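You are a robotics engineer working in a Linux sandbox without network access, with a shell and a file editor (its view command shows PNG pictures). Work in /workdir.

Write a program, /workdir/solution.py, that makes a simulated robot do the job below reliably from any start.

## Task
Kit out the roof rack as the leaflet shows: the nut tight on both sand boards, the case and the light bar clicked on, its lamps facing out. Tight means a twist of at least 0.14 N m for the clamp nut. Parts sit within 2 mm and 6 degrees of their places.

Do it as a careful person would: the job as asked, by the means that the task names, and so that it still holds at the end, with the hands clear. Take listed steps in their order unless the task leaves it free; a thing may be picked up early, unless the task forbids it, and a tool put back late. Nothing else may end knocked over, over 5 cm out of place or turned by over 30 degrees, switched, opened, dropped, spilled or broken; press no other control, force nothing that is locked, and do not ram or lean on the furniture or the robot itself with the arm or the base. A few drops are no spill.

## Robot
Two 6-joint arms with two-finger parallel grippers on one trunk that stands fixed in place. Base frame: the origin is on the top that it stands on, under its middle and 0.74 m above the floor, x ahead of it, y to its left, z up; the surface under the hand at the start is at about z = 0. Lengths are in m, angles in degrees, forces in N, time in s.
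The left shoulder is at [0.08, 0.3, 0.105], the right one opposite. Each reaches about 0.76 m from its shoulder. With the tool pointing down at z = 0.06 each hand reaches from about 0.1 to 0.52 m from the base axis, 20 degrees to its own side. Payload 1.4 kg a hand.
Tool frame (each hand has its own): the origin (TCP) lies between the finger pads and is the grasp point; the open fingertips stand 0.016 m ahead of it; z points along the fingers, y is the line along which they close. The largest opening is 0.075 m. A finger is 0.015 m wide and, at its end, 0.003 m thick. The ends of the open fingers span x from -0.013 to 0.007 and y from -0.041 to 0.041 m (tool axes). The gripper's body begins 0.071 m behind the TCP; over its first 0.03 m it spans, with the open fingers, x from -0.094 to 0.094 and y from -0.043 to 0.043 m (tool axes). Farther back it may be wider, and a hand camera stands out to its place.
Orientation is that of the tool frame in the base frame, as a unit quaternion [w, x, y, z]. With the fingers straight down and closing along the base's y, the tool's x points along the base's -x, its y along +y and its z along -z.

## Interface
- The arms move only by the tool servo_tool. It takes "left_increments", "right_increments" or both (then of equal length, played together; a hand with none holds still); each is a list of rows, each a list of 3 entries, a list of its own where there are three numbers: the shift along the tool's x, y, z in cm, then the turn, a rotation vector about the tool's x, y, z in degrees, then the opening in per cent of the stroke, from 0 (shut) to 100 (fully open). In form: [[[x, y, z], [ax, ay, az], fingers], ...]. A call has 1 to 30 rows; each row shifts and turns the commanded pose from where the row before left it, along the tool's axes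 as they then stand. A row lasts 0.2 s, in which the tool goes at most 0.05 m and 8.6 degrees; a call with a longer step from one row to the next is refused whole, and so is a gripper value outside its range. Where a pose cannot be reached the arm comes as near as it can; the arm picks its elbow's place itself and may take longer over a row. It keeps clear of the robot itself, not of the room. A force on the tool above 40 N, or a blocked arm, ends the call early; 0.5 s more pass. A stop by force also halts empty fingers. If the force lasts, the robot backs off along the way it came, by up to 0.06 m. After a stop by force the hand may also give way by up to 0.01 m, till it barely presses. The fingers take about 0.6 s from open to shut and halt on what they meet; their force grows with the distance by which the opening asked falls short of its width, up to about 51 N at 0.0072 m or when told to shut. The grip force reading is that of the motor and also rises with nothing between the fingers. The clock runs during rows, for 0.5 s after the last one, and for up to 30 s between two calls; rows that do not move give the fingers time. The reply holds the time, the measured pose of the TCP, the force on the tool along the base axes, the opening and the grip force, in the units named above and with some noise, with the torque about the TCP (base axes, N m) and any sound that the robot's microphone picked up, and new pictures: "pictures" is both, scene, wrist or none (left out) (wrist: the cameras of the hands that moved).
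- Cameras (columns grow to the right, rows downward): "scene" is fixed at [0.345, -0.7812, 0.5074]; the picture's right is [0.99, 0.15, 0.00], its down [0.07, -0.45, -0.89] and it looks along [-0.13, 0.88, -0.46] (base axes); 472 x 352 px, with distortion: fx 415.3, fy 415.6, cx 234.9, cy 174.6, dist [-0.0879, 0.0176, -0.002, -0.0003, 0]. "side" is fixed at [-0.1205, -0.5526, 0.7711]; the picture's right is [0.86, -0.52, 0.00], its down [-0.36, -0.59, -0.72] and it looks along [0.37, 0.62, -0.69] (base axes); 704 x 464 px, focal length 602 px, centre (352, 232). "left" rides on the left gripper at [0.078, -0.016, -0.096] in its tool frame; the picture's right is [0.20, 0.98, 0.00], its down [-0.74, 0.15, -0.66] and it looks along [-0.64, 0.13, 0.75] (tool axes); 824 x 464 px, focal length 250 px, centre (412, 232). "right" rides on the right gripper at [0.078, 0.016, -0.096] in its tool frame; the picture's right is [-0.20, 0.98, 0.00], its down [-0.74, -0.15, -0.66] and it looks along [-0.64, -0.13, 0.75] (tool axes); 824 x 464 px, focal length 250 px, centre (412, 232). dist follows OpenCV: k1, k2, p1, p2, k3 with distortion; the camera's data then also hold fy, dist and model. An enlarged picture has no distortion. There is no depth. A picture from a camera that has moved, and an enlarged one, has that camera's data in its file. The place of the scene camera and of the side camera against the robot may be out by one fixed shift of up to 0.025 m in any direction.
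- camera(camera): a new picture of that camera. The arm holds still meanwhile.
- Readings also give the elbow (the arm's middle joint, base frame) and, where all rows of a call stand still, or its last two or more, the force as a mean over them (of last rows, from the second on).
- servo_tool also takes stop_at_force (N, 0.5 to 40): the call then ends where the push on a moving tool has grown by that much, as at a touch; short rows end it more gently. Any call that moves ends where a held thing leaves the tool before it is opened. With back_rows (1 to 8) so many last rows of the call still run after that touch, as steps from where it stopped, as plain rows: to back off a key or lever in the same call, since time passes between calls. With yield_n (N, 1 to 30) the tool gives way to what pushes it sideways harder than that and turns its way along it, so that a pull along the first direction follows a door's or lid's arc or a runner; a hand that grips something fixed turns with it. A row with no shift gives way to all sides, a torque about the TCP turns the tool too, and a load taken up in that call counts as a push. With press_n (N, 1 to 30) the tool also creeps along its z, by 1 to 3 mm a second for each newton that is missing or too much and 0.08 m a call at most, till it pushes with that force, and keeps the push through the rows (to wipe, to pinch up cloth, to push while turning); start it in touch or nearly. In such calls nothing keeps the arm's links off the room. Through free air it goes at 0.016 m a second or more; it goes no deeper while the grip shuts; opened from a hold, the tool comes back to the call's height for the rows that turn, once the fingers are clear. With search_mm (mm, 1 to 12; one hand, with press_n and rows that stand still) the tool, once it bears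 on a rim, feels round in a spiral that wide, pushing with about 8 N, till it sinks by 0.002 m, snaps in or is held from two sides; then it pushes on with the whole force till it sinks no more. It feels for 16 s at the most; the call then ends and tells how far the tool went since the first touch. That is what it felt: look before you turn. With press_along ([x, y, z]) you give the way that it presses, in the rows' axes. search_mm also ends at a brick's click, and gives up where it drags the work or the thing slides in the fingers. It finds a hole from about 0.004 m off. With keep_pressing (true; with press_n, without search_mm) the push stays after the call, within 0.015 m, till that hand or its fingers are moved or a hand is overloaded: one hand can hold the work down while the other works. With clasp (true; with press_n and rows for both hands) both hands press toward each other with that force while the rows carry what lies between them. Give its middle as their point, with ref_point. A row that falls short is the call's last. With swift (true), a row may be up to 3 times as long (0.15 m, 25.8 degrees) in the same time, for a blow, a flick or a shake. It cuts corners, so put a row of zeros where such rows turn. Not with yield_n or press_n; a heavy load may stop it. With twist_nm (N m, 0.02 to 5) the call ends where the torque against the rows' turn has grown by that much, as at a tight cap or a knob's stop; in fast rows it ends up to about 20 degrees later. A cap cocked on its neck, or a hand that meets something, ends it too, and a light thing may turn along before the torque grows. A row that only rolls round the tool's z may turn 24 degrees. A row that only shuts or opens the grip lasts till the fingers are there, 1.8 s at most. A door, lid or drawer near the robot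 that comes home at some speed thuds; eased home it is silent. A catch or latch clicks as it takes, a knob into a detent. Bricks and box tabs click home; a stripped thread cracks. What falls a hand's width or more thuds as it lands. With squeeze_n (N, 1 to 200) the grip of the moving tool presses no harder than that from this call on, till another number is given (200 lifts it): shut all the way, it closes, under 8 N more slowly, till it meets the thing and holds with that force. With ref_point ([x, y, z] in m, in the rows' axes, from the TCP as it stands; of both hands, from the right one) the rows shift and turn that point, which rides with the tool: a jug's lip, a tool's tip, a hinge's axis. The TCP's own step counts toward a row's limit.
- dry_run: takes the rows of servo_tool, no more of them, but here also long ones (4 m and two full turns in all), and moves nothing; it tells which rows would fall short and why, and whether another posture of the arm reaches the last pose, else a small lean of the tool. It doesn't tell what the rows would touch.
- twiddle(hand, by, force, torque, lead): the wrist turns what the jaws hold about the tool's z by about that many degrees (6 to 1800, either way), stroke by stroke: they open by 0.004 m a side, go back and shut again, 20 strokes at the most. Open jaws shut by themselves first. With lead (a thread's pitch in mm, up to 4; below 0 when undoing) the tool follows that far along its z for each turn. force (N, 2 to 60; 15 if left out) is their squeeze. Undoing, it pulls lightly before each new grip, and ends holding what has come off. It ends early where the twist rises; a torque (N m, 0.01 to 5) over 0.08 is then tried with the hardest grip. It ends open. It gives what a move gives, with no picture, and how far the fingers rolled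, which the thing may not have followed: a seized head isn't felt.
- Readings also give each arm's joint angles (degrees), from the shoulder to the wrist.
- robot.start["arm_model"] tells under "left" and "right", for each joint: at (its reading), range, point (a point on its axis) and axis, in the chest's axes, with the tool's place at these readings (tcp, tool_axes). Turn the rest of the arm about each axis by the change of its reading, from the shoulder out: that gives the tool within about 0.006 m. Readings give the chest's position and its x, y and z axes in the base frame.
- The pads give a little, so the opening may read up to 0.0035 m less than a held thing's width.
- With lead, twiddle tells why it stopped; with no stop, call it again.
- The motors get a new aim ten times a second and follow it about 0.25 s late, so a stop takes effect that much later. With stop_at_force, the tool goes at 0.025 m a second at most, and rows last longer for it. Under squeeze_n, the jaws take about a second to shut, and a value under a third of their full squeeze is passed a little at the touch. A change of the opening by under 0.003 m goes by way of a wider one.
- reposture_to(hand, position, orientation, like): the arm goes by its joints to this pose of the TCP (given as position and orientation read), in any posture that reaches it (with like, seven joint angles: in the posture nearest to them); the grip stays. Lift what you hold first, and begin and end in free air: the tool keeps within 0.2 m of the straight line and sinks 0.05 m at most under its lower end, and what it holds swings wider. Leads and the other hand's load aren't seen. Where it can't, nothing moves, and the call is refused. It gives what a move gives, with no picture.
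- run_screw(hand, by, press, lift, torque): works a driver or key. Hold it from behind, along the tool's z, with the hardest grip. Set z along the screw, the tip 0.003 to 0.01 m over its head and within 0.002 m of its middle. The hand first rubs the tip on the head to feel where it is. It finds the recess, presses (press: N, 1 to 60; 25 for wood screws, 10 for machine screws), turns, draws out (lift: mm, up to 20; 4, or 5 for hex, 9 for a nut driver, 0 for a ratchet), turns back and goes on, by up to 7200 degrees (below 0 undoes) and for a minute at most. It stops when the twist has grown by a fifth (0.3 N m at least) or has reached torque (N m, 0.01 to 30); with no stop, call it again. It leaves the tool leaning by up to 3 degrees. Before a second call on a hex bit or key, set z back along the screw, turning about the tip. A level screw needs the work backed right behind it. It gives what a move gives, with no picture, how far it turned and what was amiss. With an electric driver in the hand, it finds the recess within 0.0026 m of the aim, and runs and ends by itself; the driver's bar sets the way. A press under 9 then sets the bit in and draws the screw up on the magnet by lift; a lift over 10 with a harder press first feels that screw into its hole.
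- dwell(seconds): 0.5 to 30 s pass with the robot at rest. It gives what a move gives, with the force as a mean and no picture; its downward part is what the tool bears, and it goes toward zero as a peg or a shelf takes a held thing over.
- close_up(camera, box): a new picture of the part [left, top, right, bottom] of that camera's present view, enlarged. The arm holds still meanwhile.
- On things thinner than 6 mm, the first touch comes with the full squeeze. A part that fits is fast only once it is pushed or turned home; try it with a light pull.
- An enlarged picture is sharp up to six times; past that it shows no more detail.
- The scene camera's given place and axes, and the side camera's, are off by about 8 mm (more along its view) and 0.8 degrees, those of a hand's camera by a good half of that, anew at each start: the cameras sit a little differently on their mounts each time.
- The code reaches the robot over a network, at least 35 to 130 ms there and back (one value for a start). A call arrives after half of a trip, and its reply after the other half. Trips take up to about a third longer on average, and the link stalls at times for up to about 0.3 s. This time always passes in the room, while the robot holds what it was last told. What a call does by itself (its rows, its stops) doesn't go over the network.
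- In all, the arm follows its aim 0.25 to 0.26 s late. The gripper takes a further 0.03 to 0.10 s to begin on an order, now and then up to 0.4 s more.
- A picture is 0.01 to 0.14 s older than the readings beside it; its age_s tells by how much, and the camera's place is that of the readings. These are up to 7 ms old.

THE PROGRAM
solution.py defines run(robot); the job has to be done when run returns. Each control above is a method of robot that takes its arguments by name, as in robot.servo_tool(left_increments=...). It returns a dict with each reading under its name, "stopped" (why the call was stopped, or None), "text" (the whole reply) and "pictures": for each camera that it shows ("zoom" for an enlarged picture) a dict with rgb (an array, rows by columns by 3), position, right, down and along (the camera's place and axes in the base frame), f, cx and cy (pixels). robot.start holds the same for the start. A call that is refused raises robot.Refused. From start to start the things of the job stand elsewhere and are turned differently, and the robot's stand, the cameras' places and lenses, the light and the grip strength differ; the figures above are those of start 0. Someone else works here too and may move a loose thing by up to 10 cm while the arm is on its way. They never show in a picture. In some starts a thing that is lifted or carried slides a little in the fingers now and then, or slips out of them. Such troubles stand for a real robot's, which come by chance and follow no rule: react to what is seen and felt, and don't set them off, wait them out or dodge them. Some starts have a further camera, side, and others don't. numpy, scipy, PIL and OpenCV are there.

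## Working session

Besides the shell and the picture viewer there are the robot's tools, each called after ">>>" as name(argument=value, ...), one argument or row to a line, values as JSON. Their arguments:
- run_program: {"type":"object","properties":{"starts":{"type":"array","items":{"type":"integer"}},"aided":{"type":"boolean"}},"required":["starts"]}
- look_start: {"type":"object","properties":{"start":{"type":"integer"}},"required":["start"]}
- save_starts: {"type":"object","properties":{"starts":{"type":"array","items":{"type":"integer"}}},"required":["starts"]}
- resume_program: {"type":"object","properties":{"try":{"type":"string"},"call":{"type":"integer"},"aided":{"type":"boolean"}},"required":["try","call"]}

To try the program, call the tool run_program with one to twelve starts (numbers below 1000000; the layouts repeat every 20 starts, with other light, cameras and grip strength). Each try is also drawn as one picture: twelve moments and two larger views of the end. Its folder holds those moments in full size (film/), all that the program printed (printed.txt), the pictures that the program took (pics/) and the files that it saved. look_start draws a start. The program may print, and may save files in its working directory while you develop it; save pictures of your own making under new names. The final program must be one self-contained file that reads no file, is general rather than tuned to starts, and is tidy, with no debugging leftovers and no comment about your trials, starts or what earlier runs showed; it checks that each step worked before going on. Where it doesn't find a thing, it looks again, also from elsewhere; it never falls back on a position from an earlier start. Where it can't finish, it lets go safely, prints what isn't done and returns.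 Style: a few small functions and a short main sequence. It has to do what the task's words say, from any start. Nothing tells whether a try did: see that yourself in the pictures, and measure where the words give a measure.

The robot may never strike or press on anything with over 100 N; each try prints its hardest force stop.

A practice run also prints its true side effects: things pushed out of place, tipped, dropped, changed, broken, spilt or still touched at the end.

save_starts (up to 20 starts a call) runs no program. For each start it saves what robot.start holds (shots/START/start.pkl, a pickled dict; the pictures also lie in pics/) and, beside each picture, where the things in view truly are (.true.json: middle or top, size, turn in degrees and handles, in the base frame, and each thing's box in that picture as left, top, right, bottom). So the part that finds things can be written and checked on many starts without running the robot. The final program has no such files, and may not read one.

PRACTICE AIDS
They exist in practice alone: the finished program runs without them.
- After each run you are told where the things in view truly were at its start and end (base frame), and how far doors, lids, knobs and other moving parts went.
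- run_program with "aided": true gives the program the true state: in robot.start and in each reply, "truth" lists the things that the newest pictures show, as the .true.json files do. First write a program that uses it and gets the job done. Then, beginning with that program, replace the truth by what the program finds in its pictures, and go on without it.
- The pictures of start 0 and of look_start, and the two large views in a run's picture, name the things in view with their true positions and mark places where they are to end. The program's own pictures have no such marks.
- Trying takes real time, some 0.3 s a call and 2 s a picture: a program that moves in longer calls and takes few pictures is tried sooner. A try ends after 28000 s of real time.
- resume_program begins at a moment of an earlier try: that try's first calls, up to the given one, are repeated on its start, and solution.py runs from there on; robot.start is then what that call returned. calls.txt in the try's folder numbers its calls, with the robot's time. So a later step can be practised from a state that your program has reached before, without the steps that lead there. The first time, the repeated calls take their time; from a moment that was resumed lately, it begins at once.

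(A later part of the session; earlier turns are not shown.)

View /workdir/pics/a.png

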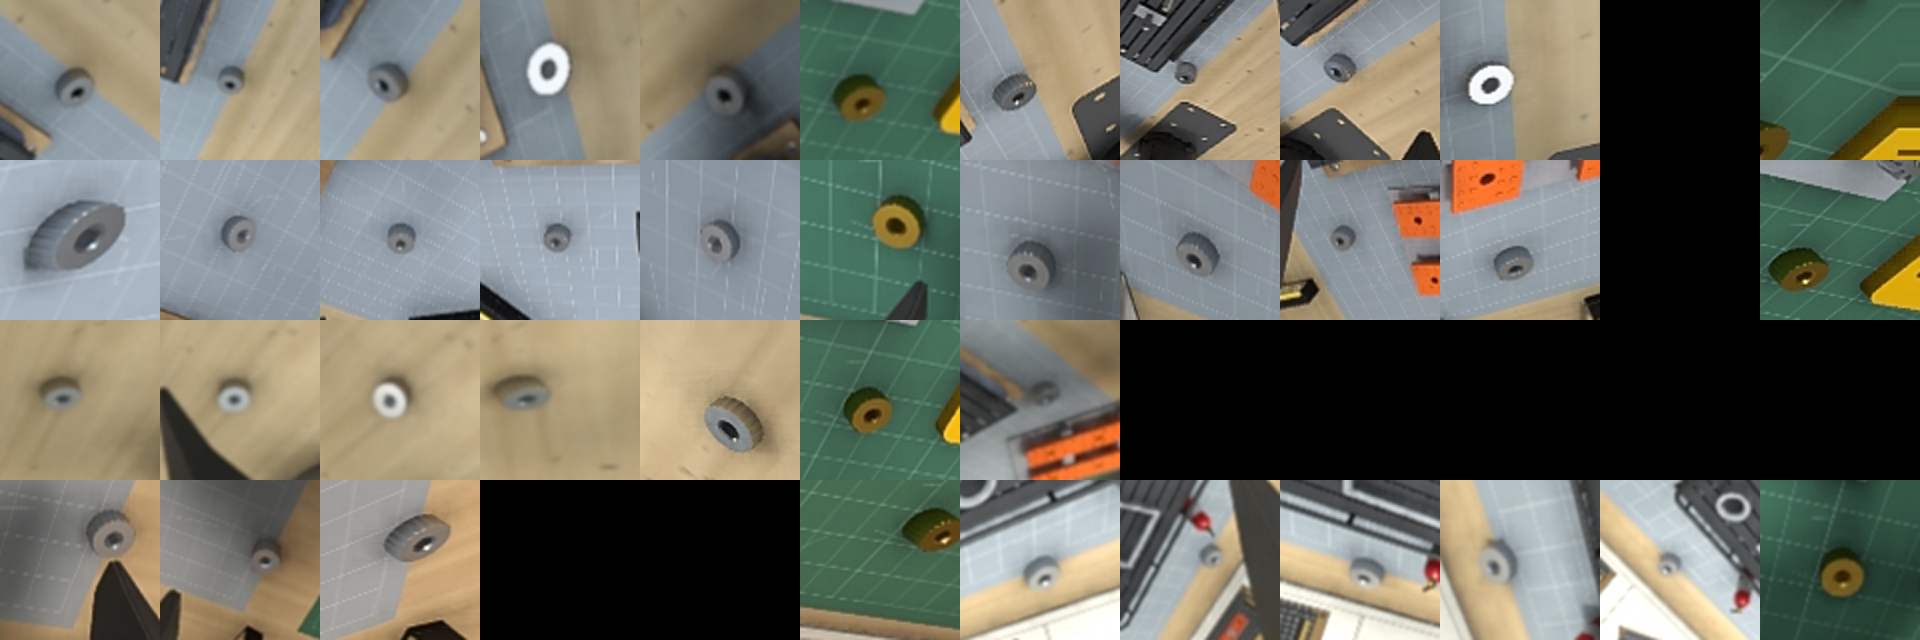

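```bash
cd /workdir && ls && cat build.sh && wc -l src/* && cat src/a_geom.py src/b_vision.py
```

```text
ba0.py
build.sh
cal9.pkl
cal_finger.py
cal_parts.py
cal_parts2.py
cal_rack.py
cal_rack2.py
dev.py
devs.py
kin.py
lib0.py
mont.py
o1.txt
o2.txt
old
pics
rackcal.pkl
rackcal2.pkl
rackfits.pkl
runs
shots
solution.py
src
start0
t1.py
t10.py
t11.py
t12.py
t13.py
t2.py
t3.py
t4.py
t5.py
t6.py
t7.py
t8.py
t9.py
tab.py
x_survey.py
#!/bin/bash
# usage: build.sh file... ; concatenates into solution.py
cat "$@" > /workdir/solution.py; python3 -c "import ast;ast.parse(open('/workdir/solution.py').read())"; wc -l /workdir/solution.py
  172 src/a_geom.py
  170 src/b_vision.py
  141 src/c_models.py
  176 src/d_arm.py
   76 src/e_scene.py
  735 total
from collections import namedtuple
from functools import cache, cached_property
from itertools import product, takewhile

import cv2
import numpy as np
from scipy.optimize import least_squares
from scipy.spatial.transform import Rotation

# Lengths are in mm and angles in degrees. A pose is a 4 x 4 matrix.

# ---------------------------------------------------------------- geometry


def pose(shift=(0, 0, 0), turn=(0, 0, 0)):
    T = np.eye(4)
    T[:3, :3], T[:3, 3] = cv2.Rodrigues(np.radians(turn))[0], shift
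    return T


def rigid(axes, metres):
    T = np.eye(4)
    T[:3, :3], T[:3, 3] = Rotation.from_matrix(axes).as_matrix(), np.multiply(metres, 1000)
    return T


def upright(x, y, z=0, yaw=0):
    return pose((x, y, z), (0, 0, yaw))


def twist(T):
    """The shift and the turn of a pose, as six numbers."""
    return np.r_[T[:3, 3], np.degrees(Rotation.from_matrix(T[:3, :3]).as_rotvec())]


def inv(T):
    return np.linalg.inv(T)


def apply(T, points):
    return np.asarray(points, float) @ T[:3, :3].T + T[:3, 3]


def unit(v):
    return v / (np.linalg.norm(v, axis=-1, keepdims=True) + 1e-12)


def dot(a, b):
    return (a * b).sum(-1)


def yaw_of(T):
    return np.degrees(np.arctan2(T[1, 0], T[0, 0]))


def tilt_of(T):
    return np.degrees(np.arccos(np.clip(T[2, 2], -1, 1)))


def apart(A, B):
    return np.linalg.norm(A[:2, 3] - B[:2, 3])


def wrap(angle, period=360):
    return (angle + period / 2) % period - period / 2


def rect(w, l, z, x=0, y=0):
    return np.array([(x + i * w / 2, y + j * l / 2, z) for i, j in ((-1, -1), (1, -1), (1, 1), (-1, 1))])


def panel(w, low, high, x, y):
    return np.array([(x - w / 2, y, low), (x + w / 2, y, low), (x + w / 2, y, high), (x - w / 2, y, high)])


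def circle(d, z, x=0, y=0, n=24):
    a = np.arange(n) * 2 * np.pi / n
    r = d / (1 + np.cos(np.pi / n))
    return np.c_[x + r * np.cos(a), y + r * np.sin(a), np.full(n, z)]


# ------------------------------------------------------------ shape models

# A tone tells how the logarithm of red, green and blue rises into a surface.
LIGHT, DARK = (.4, .4, .4), (-.4, -.4, -.4)
RED, GREEN, BLUE, YELLOW = (1, -.5, -.5), (-1, 2, -1), (-1, 0, 1), (1, 1, -2)
ANY = (0, 0, 0)


class Shape:
    """Convex solids, which hide things, and points along the edges that a camera can find."""

    def __init__(self, spacing=2.0):
        self.spacing = spacing
        self.solids, self.rings, self.rows = [], [], np.zeros((0, 17))

    def edge(self, a, b, face, other, tone, radius=0, owner=-1):
        n = max(1, int(np.linalg.norm(b - a) / self.spacing + .37))
        points = a + np.outer((np.arange(n) + .5) / n, b - a)
        rest = np.r_[unit(b - a), face, other, tone, radius, owner]
        self.rows = np.vstack([self.rows, np.c_[points, np.tile(rest, (n, 1))]])

    def solid(self, rings, tone=None, radius=0):
        """A solid through a stack of rings, grown by a radius; with a tone, its outline is sought."""
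        rings = np.array(rings, float)
        middle, after = rings.mean((0, 1)), np.roll(rings, -1, 1)
        sides = unit(np.cross(after[1:] - rings[:-1], rings[1:] - after[:-1]))
        sides *= np.sign(dot(sides, rings[1:] - middle))[..., None]
        caps = [unit(np.cross(r, np.roll(r, -1, 0)).sum(0)) for r in (rings[0], rings[-1])]
        caps = [c * np.sign(c @ (r[0] - middle)) for c, r in zip(caps, (rings[0], rings[-1]))]
        bands = [np.broadcast_to(caps[0], sides[0].shape), *sides, np.broadcast_to(caps[1], sides[0].shape)]
        for i, j in np.ndindex(rings.shape[:2]) if tone else ():
            style = tone, radius, len(self.solids)
            self.edge(rings[i, j], after[i, j], bands[i][j], bands[i + 1][j], *style)
            if i:
                self.edge(rings[i - 1, j], rings[i, j], bands[i][j - 1], bands[i][j], *style)
        normals, corners = np.vstack([*sides, caps]), rings.reshape(-1, 3)
        self.solids.append((normals, (normals @ corners.T).max(1) + radius, tone))
        self.rings.append(rings + radius * np.sign(rings - middle))
        return self

    def box(self, w, l, low, high, tone=None, radius=0, x=0, y=0):
        w, l = w - 2 * radius, l - 2 * radius
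        return self.solid([rect(w, l, low + radius, x, y), rect(w, l, high - radius, x, y)], tone, radius)

    def post(self, d, low, high, tone=None, x=0, y=0, n=24):
        return self.solid([circle(d, low, x, y, n), circle(d, high, x, y, n)], tone)

    def patch(self, ring, tone, face=(0, 0, 1)):
        """The border of a flat patch on a face."""
        for a, b in zip(ring, np.roll(ring, -1, 0)):
            out = unit(np.cross(b - a, face))
            self.edge(a, b, face, out * np.sign(out @ (a - ring.mean(0))), tone)
        return self

    def hoop(self, d, z, way, tone):
        """The upper (way 1) or lower (way -1) border of a band round a post."""
        ring = circle(d, z)
        for a, b in zip(ring, np.roll(ring, -1, 0)):
            self.edge(a, b, unit((a + b) * (1, 1, 0)), (0, 0, way), tone)
        return self

    @cached_property
    def skin(self):
        """Points all over the sides of the solids."""
        points = []
        for rings in self.rings:
            step = max(6, np.ptp(rings) / 14)
            for low, high in zip(rings, rings[1:]):
                for ring in np.linspace(low, high, 2 + int(np.abs(high - low).max() / step)):
                    points += [np.linspace(a, b, 1 + int(np.abs(b - a).max() / step), endpoint=False)
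                               for a, b in zip(ring, np.roll(ring, -1, 0))]
        return np.vstack(points)

    @cached_property
    def bounds(self):
        corners = np.vstack([rings.reshape(-1, 3) for rings in self.rings])
        return np.array([corners.min(0), corners.max(0)])

    def distance(self, points, most=40):
        """How near the points come to the solids; below zero inside."""
        points = points[((points > self.bounds[0] - most) & (points < self.bounds[1] + most)).all(1)]
        return min((points @ normals.T - offsets).max(1).min(initial=most) for normals, offsets, _ in self.solids)


def entry(solid, eye, points, margin=0):
    """Where the rays from the eye enter a solid, as a share of the way to the points."""
    normals, offsets, _ = solid
    rate = (points - eye) @ normals.T
    share = (offsets + margin - normals @ eye) / np.where(rate == 0, 1e-9, rate)
    enter, leave = np.where(rate < 0, share, 0).max(1), np.where(rate < 0, np.inf, share).min(1)
    return np.where(enter < leave, enter, np.inf)


# ------------------------------------------------------------------ vision

CELL = 3
TABLE_GRID = np.stack(np.broadcast_arrays(*np.ogrid[-130:680:CELL, -660:660:CELL], 15.), -1)
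Fit = namedtuple("Fit", "pose share support")


class View:
    """A picture, the pose of its camera, and the shapes (with poses) that may hide things in it."""

    def __init__(self, picture, camera, screens=()):
        self.rgb = cv2.GaussianBlur(picture["rgb"].astype(np.float32), (0, 0), .6)
        self.log = np.log(self.rgb + 10)
        self.f, self.centre = picture["f"], np.array([picture["cx"], picture["cy"]]) - .5
        self.size = np.array(self.rgb.shape[1::-1])
        self.camera, self.screens, self.slopes = camera, list(screens), {}

    def pixels(self, points):
        c = apply(inv(self.camera), points)
        return c[..., :2] / np.maximum(c[..., 2:], 1) * self.f + self.centre

    def shows(self, pixels, border=3):
        return ((pixels > border) & (pixels < self.size - 1 - border)).all(-1)

    def hidden(self, points, margin=1.5):
        hidden = np.zeros(len(points), bool)
        for shape, T in self.screens:
            eye, local = apply(inv(T), self.camera[:3, 3]), apply(inv(T), points)
            for solid in shape.solids:
                hidden |= entry(solid, eye, local, margin) < 1
        return hidden

    def slope(self, tone, blur):
        """How a tone changes across the blurred picture."""
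        if (tone, blur) not in self.slopes:
            level = cv2.GaussianBlur(self.log @ np.float32(tone if any(tone) else LIGHT), (0, 0), blur)
            self.slopes[tone, blur] = np.dstack(np.gradient(level)[::-1]) * 2.5 * blur
        return self.slopes[tone, blur]

    def from_above(self):
        """The picture laid out on the table's grid, and the cells that it shows well."""
        pixels = self.pixels(TABLE_GRID)
        shown = self.shows(pixels) & (unit(TABLE_GRID - self.camera[:3, 3])[..., 2] < -.5)
        shown[shown] = ~self.hidden(TABLE_GRID[shown], 3)
        return cv2.remap(self.log, np.float32(pixels), None, cv2.INTER_LINEAR), shown


def blobs(plan, shown, tone, width, count):
    """The table's spots, narrower than the width, that stand out most in a tone: each as a pose along its length."""
    level, window = cv2.GaussianBlur(plan @ np.float32(tone), (0, 0), .7), np.ones((width // CELL | 1,) * 2)
    rise = np.where(shown, level - cv2.dilate(cv2.erode(np.where(shown, level, 99), window), window), 0)
    for _ in range(count):
        peak = rise.argmax()
        if rise.flat[peak] < .15:
            return
        labels = cv2.connectedComponents(np.uint8(rise > .6 * rise.flat[peak]))[1]
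        blob = labels == labels.flat[peak]
        rise[cv2.dilate(np.uint8(blob), np.ones((7, 7))) > 0] = 0
        (x, y), sides, yaw = cv2.minAreaRect(np.float32(TABLE_GRID[blob][:, :2]))
        yield upright(x, y, 0, yaw + 90 * (sides[1] > sides[0])), max(sides) + CELL


class Outline:
    """The points of a shape's edges that a view shows with the shape at pose T."""

    def __init__(self, view, shape, T):
        eye, rows = apply(inv(T), view.camera[:3, 3]), shape.rows
        front, other = (dot(rows[:, :3] - eye, rows[:, k:k + 3]) < 0 for k in (6, 9))
        index = np.flatnonzero(np.where(rows[:, 16] < 0, front, front != other))
        point, along, face, other, tone, radius, owner = np.split(rows[index], [3, 6, 9, 12, 15, 16], 1)
        across = np.cross(along, unit(point - eye))
        out = unit(across) * np.sign(dot(across, other + face * (owner >= 0)))[:, None]
        point = point + radius * out
        probe = point + .5 * np.where(owner < 0, face, out)
        keep = view.shows(view.pixels(apply(T, point))) & ~view.hidden(apply(T, probe))
        for i, solid in enumerate(shape.solids):
            share = entry(solid, eye, probe)
            alike = (owner[:, 0] >= 0) & (solid[2] is None or (tone == solid[2]).all(1))
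            keep &= (owner[:, 0] == i) | (share > 1) & ~(alike & np.isfinite(share))
        self.view, self.index, self.tone = view, index[keep], tone[keep]
        self.point, self.out = apply(T, point[keep]), out[keep] @ T[:3, :3].T
        flat = self.out @ view.camera[:3, :2]
        self.pixel, self.normal = view.pixels(self.point), unit(flat)
        self.gain = view.f / apply(inv(view.camera), self.point)[:, 2] / np.linalg.norm(flat, axis=1)
        self.weight = np.linalg.norm(across[keep], axis=1) ** 2

    def slopes(self, frame):
        """How far each point moves along its normal, in pixels, with shifts and turns in a frame."""
        point, out = apply(inv(frame), self.point), self.out @ frame[:3, :3]
        return self.gain[:, None] * np.c_[out, np.radians(np.cross(point, out))]

    def crossings(self, reach):
        """Along each point's normal: the offsets of the picture's edges, and how well each suits."""
        steps, side = np.arange(-reach - 2, reach + 3), self.normal[:, ::-1] * (1, -1)
        grid = self.pixel[:, None] + steps[:, None] * self.normal[:, None]
        rgb = np.mean([cv2.remap(self.view.rgb, np.float32(grid + k * side[:, None]), None, cv2.INTER_LINEAR,
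                                 borderMode=cv2.BORDER_REPLICATE) for k in (-1.5, 0, 1.5)], 0)
        sharp = np.linalg.norm(rgb[:, 2:] - rgb[:, :-2], axis=2)
        before, here, after = sharp[:, :-2], sharp[:, 1:-1], sharp[:, 2:]
        rise = np.log(rgb[:, :-4] + 10) - np.log(rgb[:, 4:] + 10)
        step = np.where(self.tone.any(1)[:, None], dot(rise, self.tone[:, None]), np.abs(rise).mean(2) * 2)
        suit = np.maximum(step - .04, 0) / (np.abs(step) + .2) * ((here >= before) & (here > after))
        return steps[2:-2] + np.clip((after - before) / (4 * here - 2 * before - 2 * after + 1e-6), -.5, .5), suit


def search(view, shape, T, spread, frame, tries=400):
    """Of many poses spread round T in a frame, the one whose outline best follows the blurred picture."""
    line = Outline(view, shape, T)
    if len(line.point) < 8:
        return T, 0
    pick = np.arange(0, len(line.point), 1 + len(line.point) // 120)
    points, tones, normals, weights = apply(inv(frame), line.point[pick]), line.tone[pick], line.normal[pick], line.weight[pick]
    span = min(np.median(np.linalg.norm(line.slopes(frame) * spread, axis=1)) / 2.5, np.ptp(line.pixel) / 8)
    random, best = np.random.default_rng(0), np.zeros((1, 6))
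    for shrink in (1, .4, .15):
        moves = np.vstack([best, best[random.integers(len(best), size=tries)]
                           + random.normal(size=(tries, 6)) * spread * shrink])
        turns = Rotation.from_rotvec(np.radians(moves[:, 3:])).as_matrix()
        pixels = view.pixels(apply(frame, points @ turns.transpose(0, 2, 1) + moves[:, None, :3]))
        u, v = np.moveaxis(np.clip(pixels.round(), 0, view.size - 1).astype(int), 2, 0)
        blur, score = 2 ** round(np.log2(np.clip(span * shrink ** .6, 1, 8))), 0
        for tone in {tuple(t) for t in tones}:
            own = (tones == tone).all(1)
            slope = view.slope(tone, blur)[v[:, own], u[:, own]]
            step = -dot(slope, normals[own])
            step = (step if any(tone) else np.abs(step)) * view.shows(pixels[:, own], 0)
            score = score + step / (np.linalg.norm(slope, axis=2) + .2) @ weights[own]
        score = score / weights.sum() - .004 * ((moves / spread) ** 2).sum(1)
        best = moves[np.argsort(-score)[:8]]
    return frame @ pose(best[0, :3], best[0, 3:]) @ inv(frame) @ T, score.max()


def refine(views, shape, T, prior, spread, frame, reaches=(8, 4, 2)):
    """Fits a pose to the views' edges, held to the prior by its spread in a frame.

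    The fit tells the share of the outline that lies on fitting edges, and how many points do."""
    firmness = np.diag(1 / np.square(spread))
    for reach in reaches:
        lines = [line for line in (Outline(view, shape, T) for view in views) if len(line.point)]
        if sum(len(line.point) for line in lines) < 8:
            return Fit(T, 0, 0)
        J, weight, offsets, suit = (np.concatenate(part) for part in zip(
            *[(line.slopes(frame), line.weight, *line.crossings(reach + 1)) for line in lines]))
        move, strayed, each = np.zeros(6), twist(inv(frame) @ T @ inv(prior) @ frame), np.arange(len(J))
        for width in reach * np.array([.8, .6, .45, .35, .3]):
            misses = offsets - (J @ move)[:, None]
            best = (suit * np.exp(-.5 * (misses / (width + .5)) ** 2)).argmax(1)
            miss, found = misses[each, best], suit[each, best]
            w = weight * found / (1 + (miss / width) ** 2) ** 2 / (1 + width ** 2)
            move += np.linalg.solve(J.T * w @ J + firmness, J.T @ (w * miss) - firmness @ (strayed + move))
        T = frame @ pose(move[:3], move[3:]) @ inv(frame) @ T
    support = weight @ ((np.abs(miss) < 1.2) & (found > .15))
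    return Fit(T, support / weight.sum(), support)


def match(views, shape, guesses, spread, frame=None, tries=1000):
    """The best fit of a shape near any of the guesses; the spread counts in a frame, or about the guess."""
    starts = []
    for guess in guesses:
        about = upright(*guess[:3, 3]) if frame is None else frame
        starts.append((*search(views[0], shape, guess, spread, about, tries), guess, about))
    starts.sort(key=lambda start: -start[1])
    return max((refine(views, shape, T, guess, spread, about) for T, _, guess, about in starts[:3]), key=evidence)


def evidence(fit):
    """The points on fitting edges less those that are not."""
    return fit.support * (2 - 1 / max(fit.share, .01))
```

```bash
cd /workdir && cat src/c_models.py src/d_arm.py
```

```text
# ------------------------------------------------------- the robot's shapes


@cache
def fingers(width):
    shape = Shape()
    for side in (1, -1):
        rings = [[(x, side * (width / 2 + y), z) for x, y in ((6, inner), (6, outer), (back, thin), (back, inner))]
                 for z, back, inner, outer, thin in ((15.7, -6, 0, 2.8, 2), (-10.2, -28.7, .75, 7.4, 3),
                                                     (-52, -66.9, 3.55, 24.9, 5))]
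        shape.solid(rings[:2], DARK).solid(rings[1:], DARK)
    shape.rows = shape.rows[shape.rows[:, 2] > -40]
    return shape.box(110, 50 + width, -71, -52, x=-39).box(100, 100, -130, -71, x=-25)


WRIST = Shape().box(45, 50, -140, -85, x=82).post(165, -240, -135, x=-44, n=12)
TRUNK = (Shape().post(100, 0, 40, n=12).post(76, 0, 100, n=12).post(90, 0, 150, None, 60, 300, 12)
         .post(90, 0, 150, None, 60, -300, 12).solid([circle(50, 90, n=8), circle(56, 500, -150, n=8)]))

# -------------------------------------------------------- the job's shapes
# The rack's frame: on the table under the stud, with y towards the light bar and x across the deck.

DECK = 30
WELLS = (24.2, 42.2, -8, -114), (24.2, 42.2, 36, -114), (39.2, 51.2, 78, -56)
PEGS = (78, 3), (78, 47), (0, 91.7), (84, 91.7)


def rack_shape(slats):
    shape = Shape(2.5)
    for w, l, x, y in WELLS:
        shape.patch(rect(w, l, 39.6, x, y), LIGHT).patch(rect(w - 6.2, l - 6.2, 38, x, y), DARK)
        shape.box(w, l, DECK, 37.5, x=x, y=y)
    shape.patch(circle(21.4, 42, 89.7, -118), LIGHT).patch(circle(14.6, 40.4, 89.7, -118), DARK)
    shape.post(21.5, DECK, 38, None, 89.7, -118, 8)
    for y, top, spot in ((-38, 48, 2.6), (0, 57, 4.1), (38, 48, 2.6)):
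        shape.patch(rect(23.8, 11.9, 34, 0, y), LIGHT).box(25, 13, DECK, 33.9, y=y)
        shape.patch(circle(spot, top, 0, y, 8), LIGHT).post(7, 34, top - 1, y=y, n=8)
    for x, y in PEGS:
        shape.patch(circle(3.2, 33.8, x, y, 8), LIGHT)
    shape.spacing = 8
    for x in 42 + 11.38 * np.arange(-6, 7) if slats else ():
        for side in (1, -1):
            ends = np.array([(x + 1.22 * side, y, 29.4) for y in (-135, 95)])
            shape.edge(*ends, (0, 0, 1), (side, 0, 0), DARK)
    shape.spacing = 4
    shape.box(162.1, 252.7, 23.8, 29.3, DARK, x=42, y=-19.5).box(176.2, 285, 1, 7.2, YELLOW, x=42.3, y=-22)
    shape.box(150, 240, 8, 26, x=42, y=-20).box(162, 5, 38, 43, x=42, y=-143.5)
    return shape.box(5, 215, 38, 43, x=-36.5, y=-38).box(5, 215, 38, 43, x=120.5, y=-38)


def board_shape():
    shape = Shape().box(111.9, 31.7, 0, 6, RED, .5)
    for x in (-38, 0, 38):
        shape.patch(circle(6.9, 6, x, 0, 12), DARK)
    return shape


def nut_shape():
    shape = Shape(1.5).solid([circle(19.55, .6), circle(19.55, 11.2)], ANY)
    return shape.patch(circle(18.8, 12), ANY).patch(circle(8.7, 12, n=16), ANY)


def bar_shape():
    shape = Shape().box(128, 15.5, 0, 20.3, DARK)
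    y, z, upward = shape.rows[:, [1, 2, 5]].T
    shape.rows = shape.rows[(y < 7.5) | (z < 1) | (np.abs(upward) > .9)]
    return shape.box(122, 2, 6, 17, y=8).patch(rect(122.8, 5.3, 20.9, 0, 5.7), YELLOW)


def case_shape():
    shape = Shape().box(70.1, 44.1, 0, 22, YELLOW, .8).box(71.9, 45.8, 22, 30.5, YELLOW, 2.7)
    for x, y in ((-20, -23), (20, -23), (-20, 23), (20, 23)):
        shape.patch(panel(6, 15.4, 27.6, x, y), DARK, (0, np.sign(y), 0))
    return shape


def cool_box_shape():
    shape = Shape(1.5).box(42.6, 30.8, 0, 27, BLUE, .5).box(45, 33, 25.4, 32.3, LIGHT, 2.2)
    for x in (-11, 11):
        shape.patch(panel(6.2, 19.5, 28.5, x, -16.6), DARK, (0, -1, 0))
    return shape


def can_shape(tone):
    side = (-15.75, 1.4), (15.75, 1.4), (15.75, 33.3), (7.15, 38.7), (-15.75, 38.7)
    shape = Shape(1.5).solid([[(x, y, z) for x, z in side] for y in (-6.9, 6.9)], tone, 1.4)
    cap = [apply(pose((14.9, 0, 40.9), (0, 33, 0)), circle(6.8, z, n=16)) for z in (-4.7, 0)]
    return shape.box(22, 15, 39, 47.5, x=-5).solid(cap, DARK)


def extinguisher_shape():
    shape = Shape(1.5).solid([circle(d, z) for d, z in ((13, 0), (14, .7), (14, 30.1), (12.2, 34), (6, 36.5))], RED)
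    shape.rows = shape.rows[np.abs(shape.rows[:, 2] - 20) > 7.5]
    shape.hoop(14, 14.2, 1, RED).hoop(14, 25.9, -1, RED).post(5.6, 35, 41.5, n=8)
    return shape.box(9.7, 2.2, 43.2, 44.6, DARK, x=2)


def leaflet_shape():
    face = np.array([(0, -210, 1), (0, 210, 1), (134, 210, 265), (134, -210, 265)])
    shape = Shape(8).solid([rect(190, 416, 0, 97), rect(2, 416, 260, 135)])
    return shape.patch(face, LIGHT, unit(np.array([-265, 0, 134])))


RACK_ROUGH, RACK, LEAFLET = rack_shape(False), rack_shape(True), leaflet_shape()
BOARD_REST = Shape().box(132, 100, 0, 5).box(46, 100, 5, 12)
TABLE = Shape().box(3000, 3000, -100, 0)


class Part:
    """A part of the kit. In its own frame it stands on z = 0 with its length along x.

    place: its pose on the rack; turns: the other yaws at which it looks the same;
    entry: how far above its place it meets its mount; press: the force that seats it, if it needs one;
    grips: for each way to hold it, the yaw of the hand, the width and the height of the fingertips."""

    def __init__(self, name, shape, tones, place, turns, entry, press, grips):
        self.name, self.shape, self.tones, self.place, self.turns = name, shape, tones, upright(*place), turns
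        self.entry, self.press, self.grips = entry, press, grips
        self.size = np.ptp(shape.bounds, axis=0)
        self.rests, self.pose, self.done = [np.eye(4)], None, False


def kit():
    """The parts in the leaflet's order."""
    any_way = range(0, 360, 30)
    boards = [Part(f"{nth} sand board", board_shape(), [RED], (0, 0, z, 90), (0, 180), 57 - z, 10, [(0, 31.7, .8)])
              for nth, z in (("first", 34), ("second", 40))]
    for board in boards:
        board.rests.insert(0, upright(0, 0, 14))
    return boards + [
        Part("clamp nut", nut_shape(), [DARK, LIGHT, BLUE], (0, 0, 46, 0), any_way, 11, 8,
             [(yaw, 19.5, 2.5) for yaw in any_way[:6]]),
        Part("light bar", bar_shape(), [YELLOW, DARK], (42, 91.7, DECK, 0), (0,), 4, 20, [(0, 16, 6)]),
        Part("cargo case", case_shape(), [YELLOW], (78, 25, DECK, 90), (0, 180), 4, 20, [(0, 45.8, 13)]),
        Part("cool box", cool_box_shape(), [BLUE, LIGHT], (78, -56, DECK, -90), (0,), 10, 0, [(0, 33, 16), (90, 45, 16)]),
        Part("green jerry can", can_shape(GREEN), [GREEN], (36, -114, DECK, 90), (0,), 10, 0, [(0, 16.6, 20)]),
        Part("red jerry can", can_shape(RED), [RED], (-8, -114, DECK, 90), (0,), 10, 0, [(0, 16.6, 20)]),
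        Part("extinguisher", extinguisher_shape(), [RED], (89.7, -118, DECK, -90), (0,), 12, 0,
             [(yaw, 14, 17) for yaw in any_way[:6]])]


# -------------------------------------------------------------------- arms

DOWN = pose(turn=(0, 180, 0))
STROKE = 75
MOVING = [0, 1, 3, 4, 5, 6]
BACK_OFF = np.array([1.2, -1.3, -1.5, 2, .8, 1])


class Trouble(Exception):
    """A step did not work."""


def raised(T, height):
    return pose((0, 0, height)) @ T


def camera_pose(picture):
    return rigid(np.transpose([picture[axis] for axis in ("right", "down", "along")]), picture["position"])


class Arm:
    """One arm with its gripper and camera. Its poses are true ones: the readings with the joints' offsets."""

    def __init__(self, robot, side):
        self.robot, self.side, self.opening, self.held = robot, side, STROKE, None
        model, chest = robot.start["arm_model"][side], robot.start["chest position"]
        self.zero, self.limits, points, axes = (np.array(model[k])[MOVING] for k in ("at", "range", "point", "axis"))
        self.points, self.axes, self.offsets = (points + chest) * 1000, unit(axes), np.zeros(6)
        self.at_zero = rigid(np.transpose(model["tool_axes"]), np.add(model["tcp"], chest))
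        self.base, self.inward = self.points[0, :2], -np.sign(self.points[0, 1])
        self.take(robot.start)
        self.picture = robot.start["pictures"][side]
        self.given_mount = inv(self.tool) @ camera_pose(self.picture)
        view, here = View(self.picture, self.given_mount), np.eye(4)
        self.mount = inv(match([view], fingers(STROKE), [here], (5, 4, 5, .4, .4, .4), here).pose) @ self.given_mount

    def take(self, reply):
        """Keeps a reply's readings."""
        read = {key[len(self.side) + 1:]: value for key, value in reply.items() if key.startswith(self.side)}
        tool = rigid(Rotation.from_quat(np.roll(read["orientation"], -1)).as_matrix(), read["position"])
        self.joints = self.converge(tool, np.array(read["joint angles"])[MOVING])[0]
        self.reply, self.width = reply, read["width"] * 1000
        return reply

    @property
    def tool(self):
        return self.pose_at(self.joints)

    def pose_at(self, joints):
        return self.forward(joints + self.offsets)[0]

    def forward(self, joints):
        """The tool's pose at these joint angles, and how it moves with each of them."""
        T, points, axes = np.eye(4), np.zeros((6, 3)), np.zeros((6, 3))
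        for i, (point, axis) in enumerate(zip(self.points, self.axes)):
            points[i], axes[i] = apply(T, point), T[:3, :3] @ axis
            turn = pose(turn=axis * (joints[i] - self.zero[i]))
            turn[:3, 3] = point - turn[:3, :3] @ point
            T = T @ turn
        T = T @ self.at_zero
        return T, np.c_[np.radians(np.cross(axes, T[:3, 3] - points)), axes].T

    def converge(self, T, joints):
        for _ in range(15):
            now, slopes = self.forward(joints)
            error = np.r_[T[:3, 3] - now[:3, 3], twist(T @ inv(now))[3:]]
            if np.abs(error).max() < .01:
                return joints, True
            step = np.linalg.solve(slopes.T @ slopes + 1e-3 * np.eye(6), slopes.T @ error)
            joints = joints + step * min(1, 30 / np.abs(step).max())
        return joints, False

    def bearing(self, T):
        return np.degrees(np.arctan2(*(T[:2, 3] - self.base)[::-1]))

    def slack(self, joints):
        """How far the joints are from their limits."""
        return min((joints - self.limits[:, 0]).min(), (self.limits[:, 1] - joints).min())

    def solve(self, T, margin=3):
        """The joint readings for a pose of the tool; None if it is out of reach."""
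        swing, roll = self.bearing(T), wrap(yaw_of(T @ DOWN) - self.bearing(T))
        joints, reached = self.converge(T, np.r_[swing * self.axes[0, 2], self.zero[1:5], roll * self.axes[5, 2]])
        return joints - self.offsets if reached and self.slack(joints - self.offsets) > margin else None

    def polar(self, bearing, radius, z, roll=0, lean=0):
        """A pose of the tool about the arm's base; the bearing and the roll count inward."""
        swing = upright(*self.base, 0, bearing * self.inward)
        return swing @ pose((radius, 0, z), (0, -lean, 0)) @ upright(0, 0, 0, roll * self.inward) @ DOWN

    def path(self, stations, stride=7):
        """Joint angles in small steps from here through the stations."""
        path = []
        for before, after in zip((self.joints, *stations), stations):
            move = twist(inv(self.pose_at(before)) @ self.pose_at(after))
            size = max(np.abs(after - before).max(), np.linalg.norm(move[3:]), np.linalg.norm(move[:3]) / 5)
            path += list(np.linspace(before, after, 2 + int(size / stride))[1:])
        return path

    def servo(self, rows, **options):
        """Plays rows of shifts and turns, and tells why the arm was stopped, if it was."""
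        rows = [[list(row[:3] / 10), list(row[3:]), 100 * self.opening / STROKE] for row in rows]
        for i in range(0, len(rows), 30):
            if self.take(self.robot.servo_tool(**{self.side + "_increments": rows[i:i + 30]}, **options))["stopped"]:
                break
        if self.held and self.width < 5:
            name, self.held = self.held.part.name, None
            raise Trouble(f"the {name} slipped out of the fingers")
        return self.reply["stopped"]

    def follow(self, stations, stride=7, **options):
        poses, rows = [self.forward(joints)[0] for joints in (self.joints, *self.path(stations, stride))], []
        for before, after in zip(poses, poses[1:]):
            move = twist(inv(before) @ after)
            pieces = 1 + int(max(np.linalg.norm(move[:3]) / 49, np.linalg.norm(move[3:]) / 8.5))
            rows += [move / pieces] * pieces
        return self.servo(rows, **options)

    def move(self, stations, stride=7):
        if any(joints is None for joints in stations):
            raise Trouble("a pose is out of reach")
        if stopped := self.follow(stations, stride):
            raise Trouble(f"the {self.side} arm was stopped: {stopped}")

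    def line(self, T):
        """Stations along the straight way to a pose, as far as the arm reaches."""
        move = twist(inv(self.tool) @ T)
        shares = np.linspace(0, 1, 2 + int(np.linalg.norm(move[:3]) / 15))[1:]
        stations = (self.solve(self.tool @ pose(move[:3] * share, move[3:] * share), .3) for share in shares)
        return list(takewhile(lambda joints: joints is not None, stations)) or [None]

    def settle(self, T, tolerance):
        """Brings the tool to a pose, coming down the same way each time so that the joints' friction acts alike."""
        goal = self.solve(T, .3)
        if goal is None:
            raise Trouble("a pose is out of reach")
        for turn in range(5):
            back = np.clip(goal + BACK_OFF, *(self.limits + (.3, -.3)).T)
            self.move([back, back, goal], 1.2)
            if turn and np.linalg.norm((self.tool - T)[:3, 3] * (1, 1, .5)) < tolerance:
                break

    def grip(self, opening):
        self.opening = min(opening, STROKE)
        self.servo([np.zeros(6)] * 4)

    def shoot(self, points=None):
        """A new picture; with points, enlarged to the part of the view that holds them."""
        if points is None:
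            return self.shot(self.robot.camera(camera=self.side)["pictures"][self.side])
        whole = View(self.picture, self.tool @ self.mount)
        pixels = np.clip(whole.pixels(points), 0, whole.size)
        half = whole.size / 2 * np.clip(((np.ptp(pixels, axis=0) + 20) / whole.size).max(), .2, 1)
        middle = np.clip((pixels.min(0) + pixels.max(0)) / 2, half, whole.size - half)
        box = [int(edge) for edge in (*middle - half, *middle + half)]
        return self.shot(self.robot.close_up(camera=self.side, box=box)["pictures"]["zoom"])

    def shot(self, picture):
        self.joints = self.converge(camera_pose(picture) @ inv(self.given_mount), self.joints)[0]
        return Shot(self, self.joints, round(self.width), picture)


class Shot:
    """A picture with the state of the arm that took it."""

    def __init__(self, arm, joints, width, picture):
        self.arm, self.joints, self.width, self.picture = arm, joints, width, picture

    @property
    def tool(self):
        return self.arm.pose_at(self.joints)

    def view(self, screens=()):
        return View(self.picture, self.tool @ self.arm.mount, [(fingers(self.width), self.tool), *screens])
```

```bash
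cd /workdir && cat src/e_scene.py devs.py t12.py
```

```text
# --------------------------------------------------------------- the scene

ARM_ERROR = np.array([.7, .7, .7, 2.5, 2.5, 2.5])


class Scene:
    """What is known of the table: the rack, the leaflets and the parts."""

    def __init__(self, arms):
        self.arms, self.parts = arms, kit()
        self.rack, self.leaflets, self.fixtures, self.sightings = None, [], [], []

    def things(self, but=None):
        """The shapes that stand on the table, with their poses."""
        things = [(part.shape, part.pose) for part in self.parts if part.pose is not None]
        things += [(LEAFLET, T) for T in self.leaflets] + [(TRUNK, np.eye(4))]
        things += [(RACK, self.rack)] if self.rack is not None else []
        return [thing for thing in things if thing[0] is not but]

    def find_rack(self, shots):
        """Takes the darkest area of the deck's size for the rack, and fits it in each picture."""
        if self.rack is None:
            dark = 0
            for plan, shown in (shot.view(self.things()).from_above() for shot in shots):
                dark += shown * np.sign(np.percentile(plan.mean(2)[shown], 80) - .55 - plan.mean(2))
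            deck = cv2.blur(np.clip(dark, -1, 1), (252 // CELL, 162 // CELL)) - (TABLE_GRID[..., 0] < 120)
            guess = upright(*TABLE_GRID.reshape(-1, 3)[deck.argmax(), :2] - (42, -20))
        else:
            guess = self.rack
        for shot in shots:
            guesses = [guess @ upright(0, 0, 0, yaw) for yaw in (0, -8, 8)]
            view, frame = shot.view(self.things(RACK)), upright(*shot.tool[:3, 3])
            fit = match([view], RACK_ROUGH, guesses, (9, 9, 6, 2.5, 2.5, 4), frame, 1500)
            if fit.share > .7 and fit.support > 200:
                self.sightings.append((shot.arm, shot.joints, inv(shot.tool) @ fit.pose))
        if self.sightings:
            self.calibrate(guess)

    def calibrate(self, guess):
        """Fits the rack's place and the joints' offsets to all sightings of the rack."""
        def misfit(x):
            rack, offsets = upright(*x[:2], 0, x[2]), dict(zip(self.arms, x[3:].reshape(2, 6)))
            misses = [twist(inv(arm.forward(joints + offsets[arm])[0]) @ rack @ inv(seen)) / (1.5, 1.5, 1.5, .5, .5, .5)
                      for arm, joints, seen in self.sightings]
            return np.r_[np.ravel(misses), x[3:] / np.tile(ARM_ERROR, 2)]

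        x = least_squares(misfit, np.r_[guess[:2, 3], yaw_of(guess), np.zeros(12)], loss="soft_l1", f_scale=2).x
        self.rack = upright(*x[:2], 0, x[2])
        for arm, offsets in zip(self.arms, x[3:].reshape(2, 6)):
            arm.offsets = offsets

    def find_leaflets(self, shots):
        """Fits leaning sheets along the back of the table."""
        guesses = [self.rack @ upright(215, y) for y in range(-150, 800, 90)]
        fits = [match([view], LEAFLET, guesses, (20, 35, 3, 1, 1, 4), tries=500)
                for view in (shot.view([(RACK, self.rack)]) for shot in shots)]
        for fit in sorted(fits, key=evidence, reverse=True):
            if evidence(fit) > 20 and all(apart(fit.pose, other) > 380 for other in self.leaflets):
                self.leaflets.append(upright(*fit.pose[:2, 3], 0, yaw_of(fit.pose)))

    def spot(self, shot, parts):
        """For each of the parts, the best fit among the picture's blobs of its tones."""
        view = shot.view(self.things())
        plan, shown = view.from_above()
        for part in parts:
            fits, (length, width, height) = [Fit(None, 0, 0)], part.size
            period = 360 // len(part.turns)
            yaws = range(0, period, 180 if length > 100 else 45) if length > 25 else [0]
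            for tone in part.tones:
                for at, extent in blobs(plan, shown, tone, int(width + height + 12), 3):
                    if .4 * length < extent < 1.3 * length + 2 * height:
                        guesses = [at @ upright(0, 0, 0, yaw) @ rest for rest in part.rests for yaw in yaws]
                        fits.append(match([view], part.shape, guesses, (7, 7, 2, 1, 1, 14), tries=300))
            yield part, fits
from dev import *
import os,time
g=load('a_geom','b_vision','c_models','d_arm','e_scene');globals().update(g)
np.set_printoptions(precision=1,suppress=True,linewidth=200)
def truth(layout):
    seen=[]
    for f in sorted(glob.glob(f'/workdir/shots/{layout%20}/pics/*.true.json')):
        d=json.load(open(f))
        for t in (d if isinstance(d,list) else d.get('things',d.get('truth'))):
            if not any(s['name']==t['name'] and np.allclose(s['centre'],t['centre'],atol=.003) for s in seen): seen.append(t)
    return seen
def survey_shots(s):
    d=f'/workdir/runs/009_start{s}/pics/';out=[];arms=[]
    class R: start=pickle.load(open(f'/workdir/shots/{s%20}/start.pkl','rb'))
    for h in('right','left'):
        p=R.start['pictures'][h]=picfile(d+'000_'+h);W=campose(p)@inv(nominal(h))
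        R.start[h+'_position']=W[:3,3]/1000;R.start[h+'_orientation']=np.roll(Rotation.from_matrix(W[:3,:3]).as_quat(),1)
        A=Arm(R,h);arms.append(A)
        for f in sorted(glob.glob(d+f'*_{h}.png')):
            p=picfile(f[:-4]);A.joints=A.solve(campose(p)@inv(nominal(h)),-10);sh=A.shot(p);sh.name=os.path.basename(f)[:-4];out.append(sh)
    return arms,out
def wire(im,v,shape,T,col=(0,255,0)):
    for rings in shape.rings:
        px=v.pixels(apply(T,rings)).round().astype(int)
        for r in px: cv2.polylines(im,[r],True,col,1)
        for r in px.transpose(1,0,2): cv2.polylines(im,[np.ascontiguousarray(r)],False,col,1)
def draw(view,items,k=1,gamma=.7):
    im=(255*(view.rgb/255.)**gamma).astype(np.uint8)
    if k!=1: im=cv2.resize(im,None,fx=k,fy=k,interpolation=cv2.INTER_CUBIC)
    im=np.ascontiguousarray(im)
    for shape,T in items:
        l=Outline(view,shape,T)
        if not len(l.point): continue
        off,suit=l.crossings(2);ok=((np.abs(off)<1.2)&(suit>.15)).any(1)
        for p,o in zip(l.pixel,ok): cv2.circle(im,tuple(int(round(c)) for c in ((p+.5)*k-.5)*16),18,(0,255,0) if o else (255,0,255),-1,cv2.LINE_AA,4)
    return im
from devs import *
import sys
cal=pickle.load(open('cal9.pkl','rb'))
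NAME={'first':'sand board','clamp':'clamp nut','light':'light bar','cargo':'model cargo case','cool':'model cool box','green':'model jerry can','red':'model jerry can','extinguisher':'model extinguisher'}
for s in map(int,sys.argv[1:]):
    arms,S=survey_shots(s);sc=Scene(arms);sc.rack=cal[s][0]
    for a,o in zip(arms,cal[s][1]): a.offsets=o
    t=time.time();sc.find_leaflets(S);print(s,round(time.time()-t,1),[twist(T)[[0,1,5]] for T in sc.leaflets]);t=time.time()
    parts=[p for p in sc.parts if 'second' not in p.name];res={p.name:[] for p in parts};tr=truth(s)
    for sh in S:
        for p,fits in sc.spot(sh,parts):
            for f in fits[1:]:
                d=min(np.linalg.norm(np.array(t_['centre'][:2])*1000-f.pose[:2,3]) for t_ in tr if t_['name']==NAME[p.name.split()[0]])
                res[p.name].append((evidence(f),f.share,d,f.pose))
    print('  time',round(time.time()-t,1))
    for n,r in res.items():
        r.sort(key=lambda a:-a[0]);good=[a for a in r if a[2]<22];bad=[a for a in r if a[2]>=22]
        print(f'  {n[:9]:9}',len(r),'good',' '.join(f'{e:.0f}/{q:.2f}/{d:.0f}' for e,q,d,_ in good[:4]),'| bad',' '.join(f'{e:.0f}/{q:.2f}@{T[0,3]:.0f},{T[1,3]:.0f}' for e,q,d,T in bad[:2] if e>0))
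```

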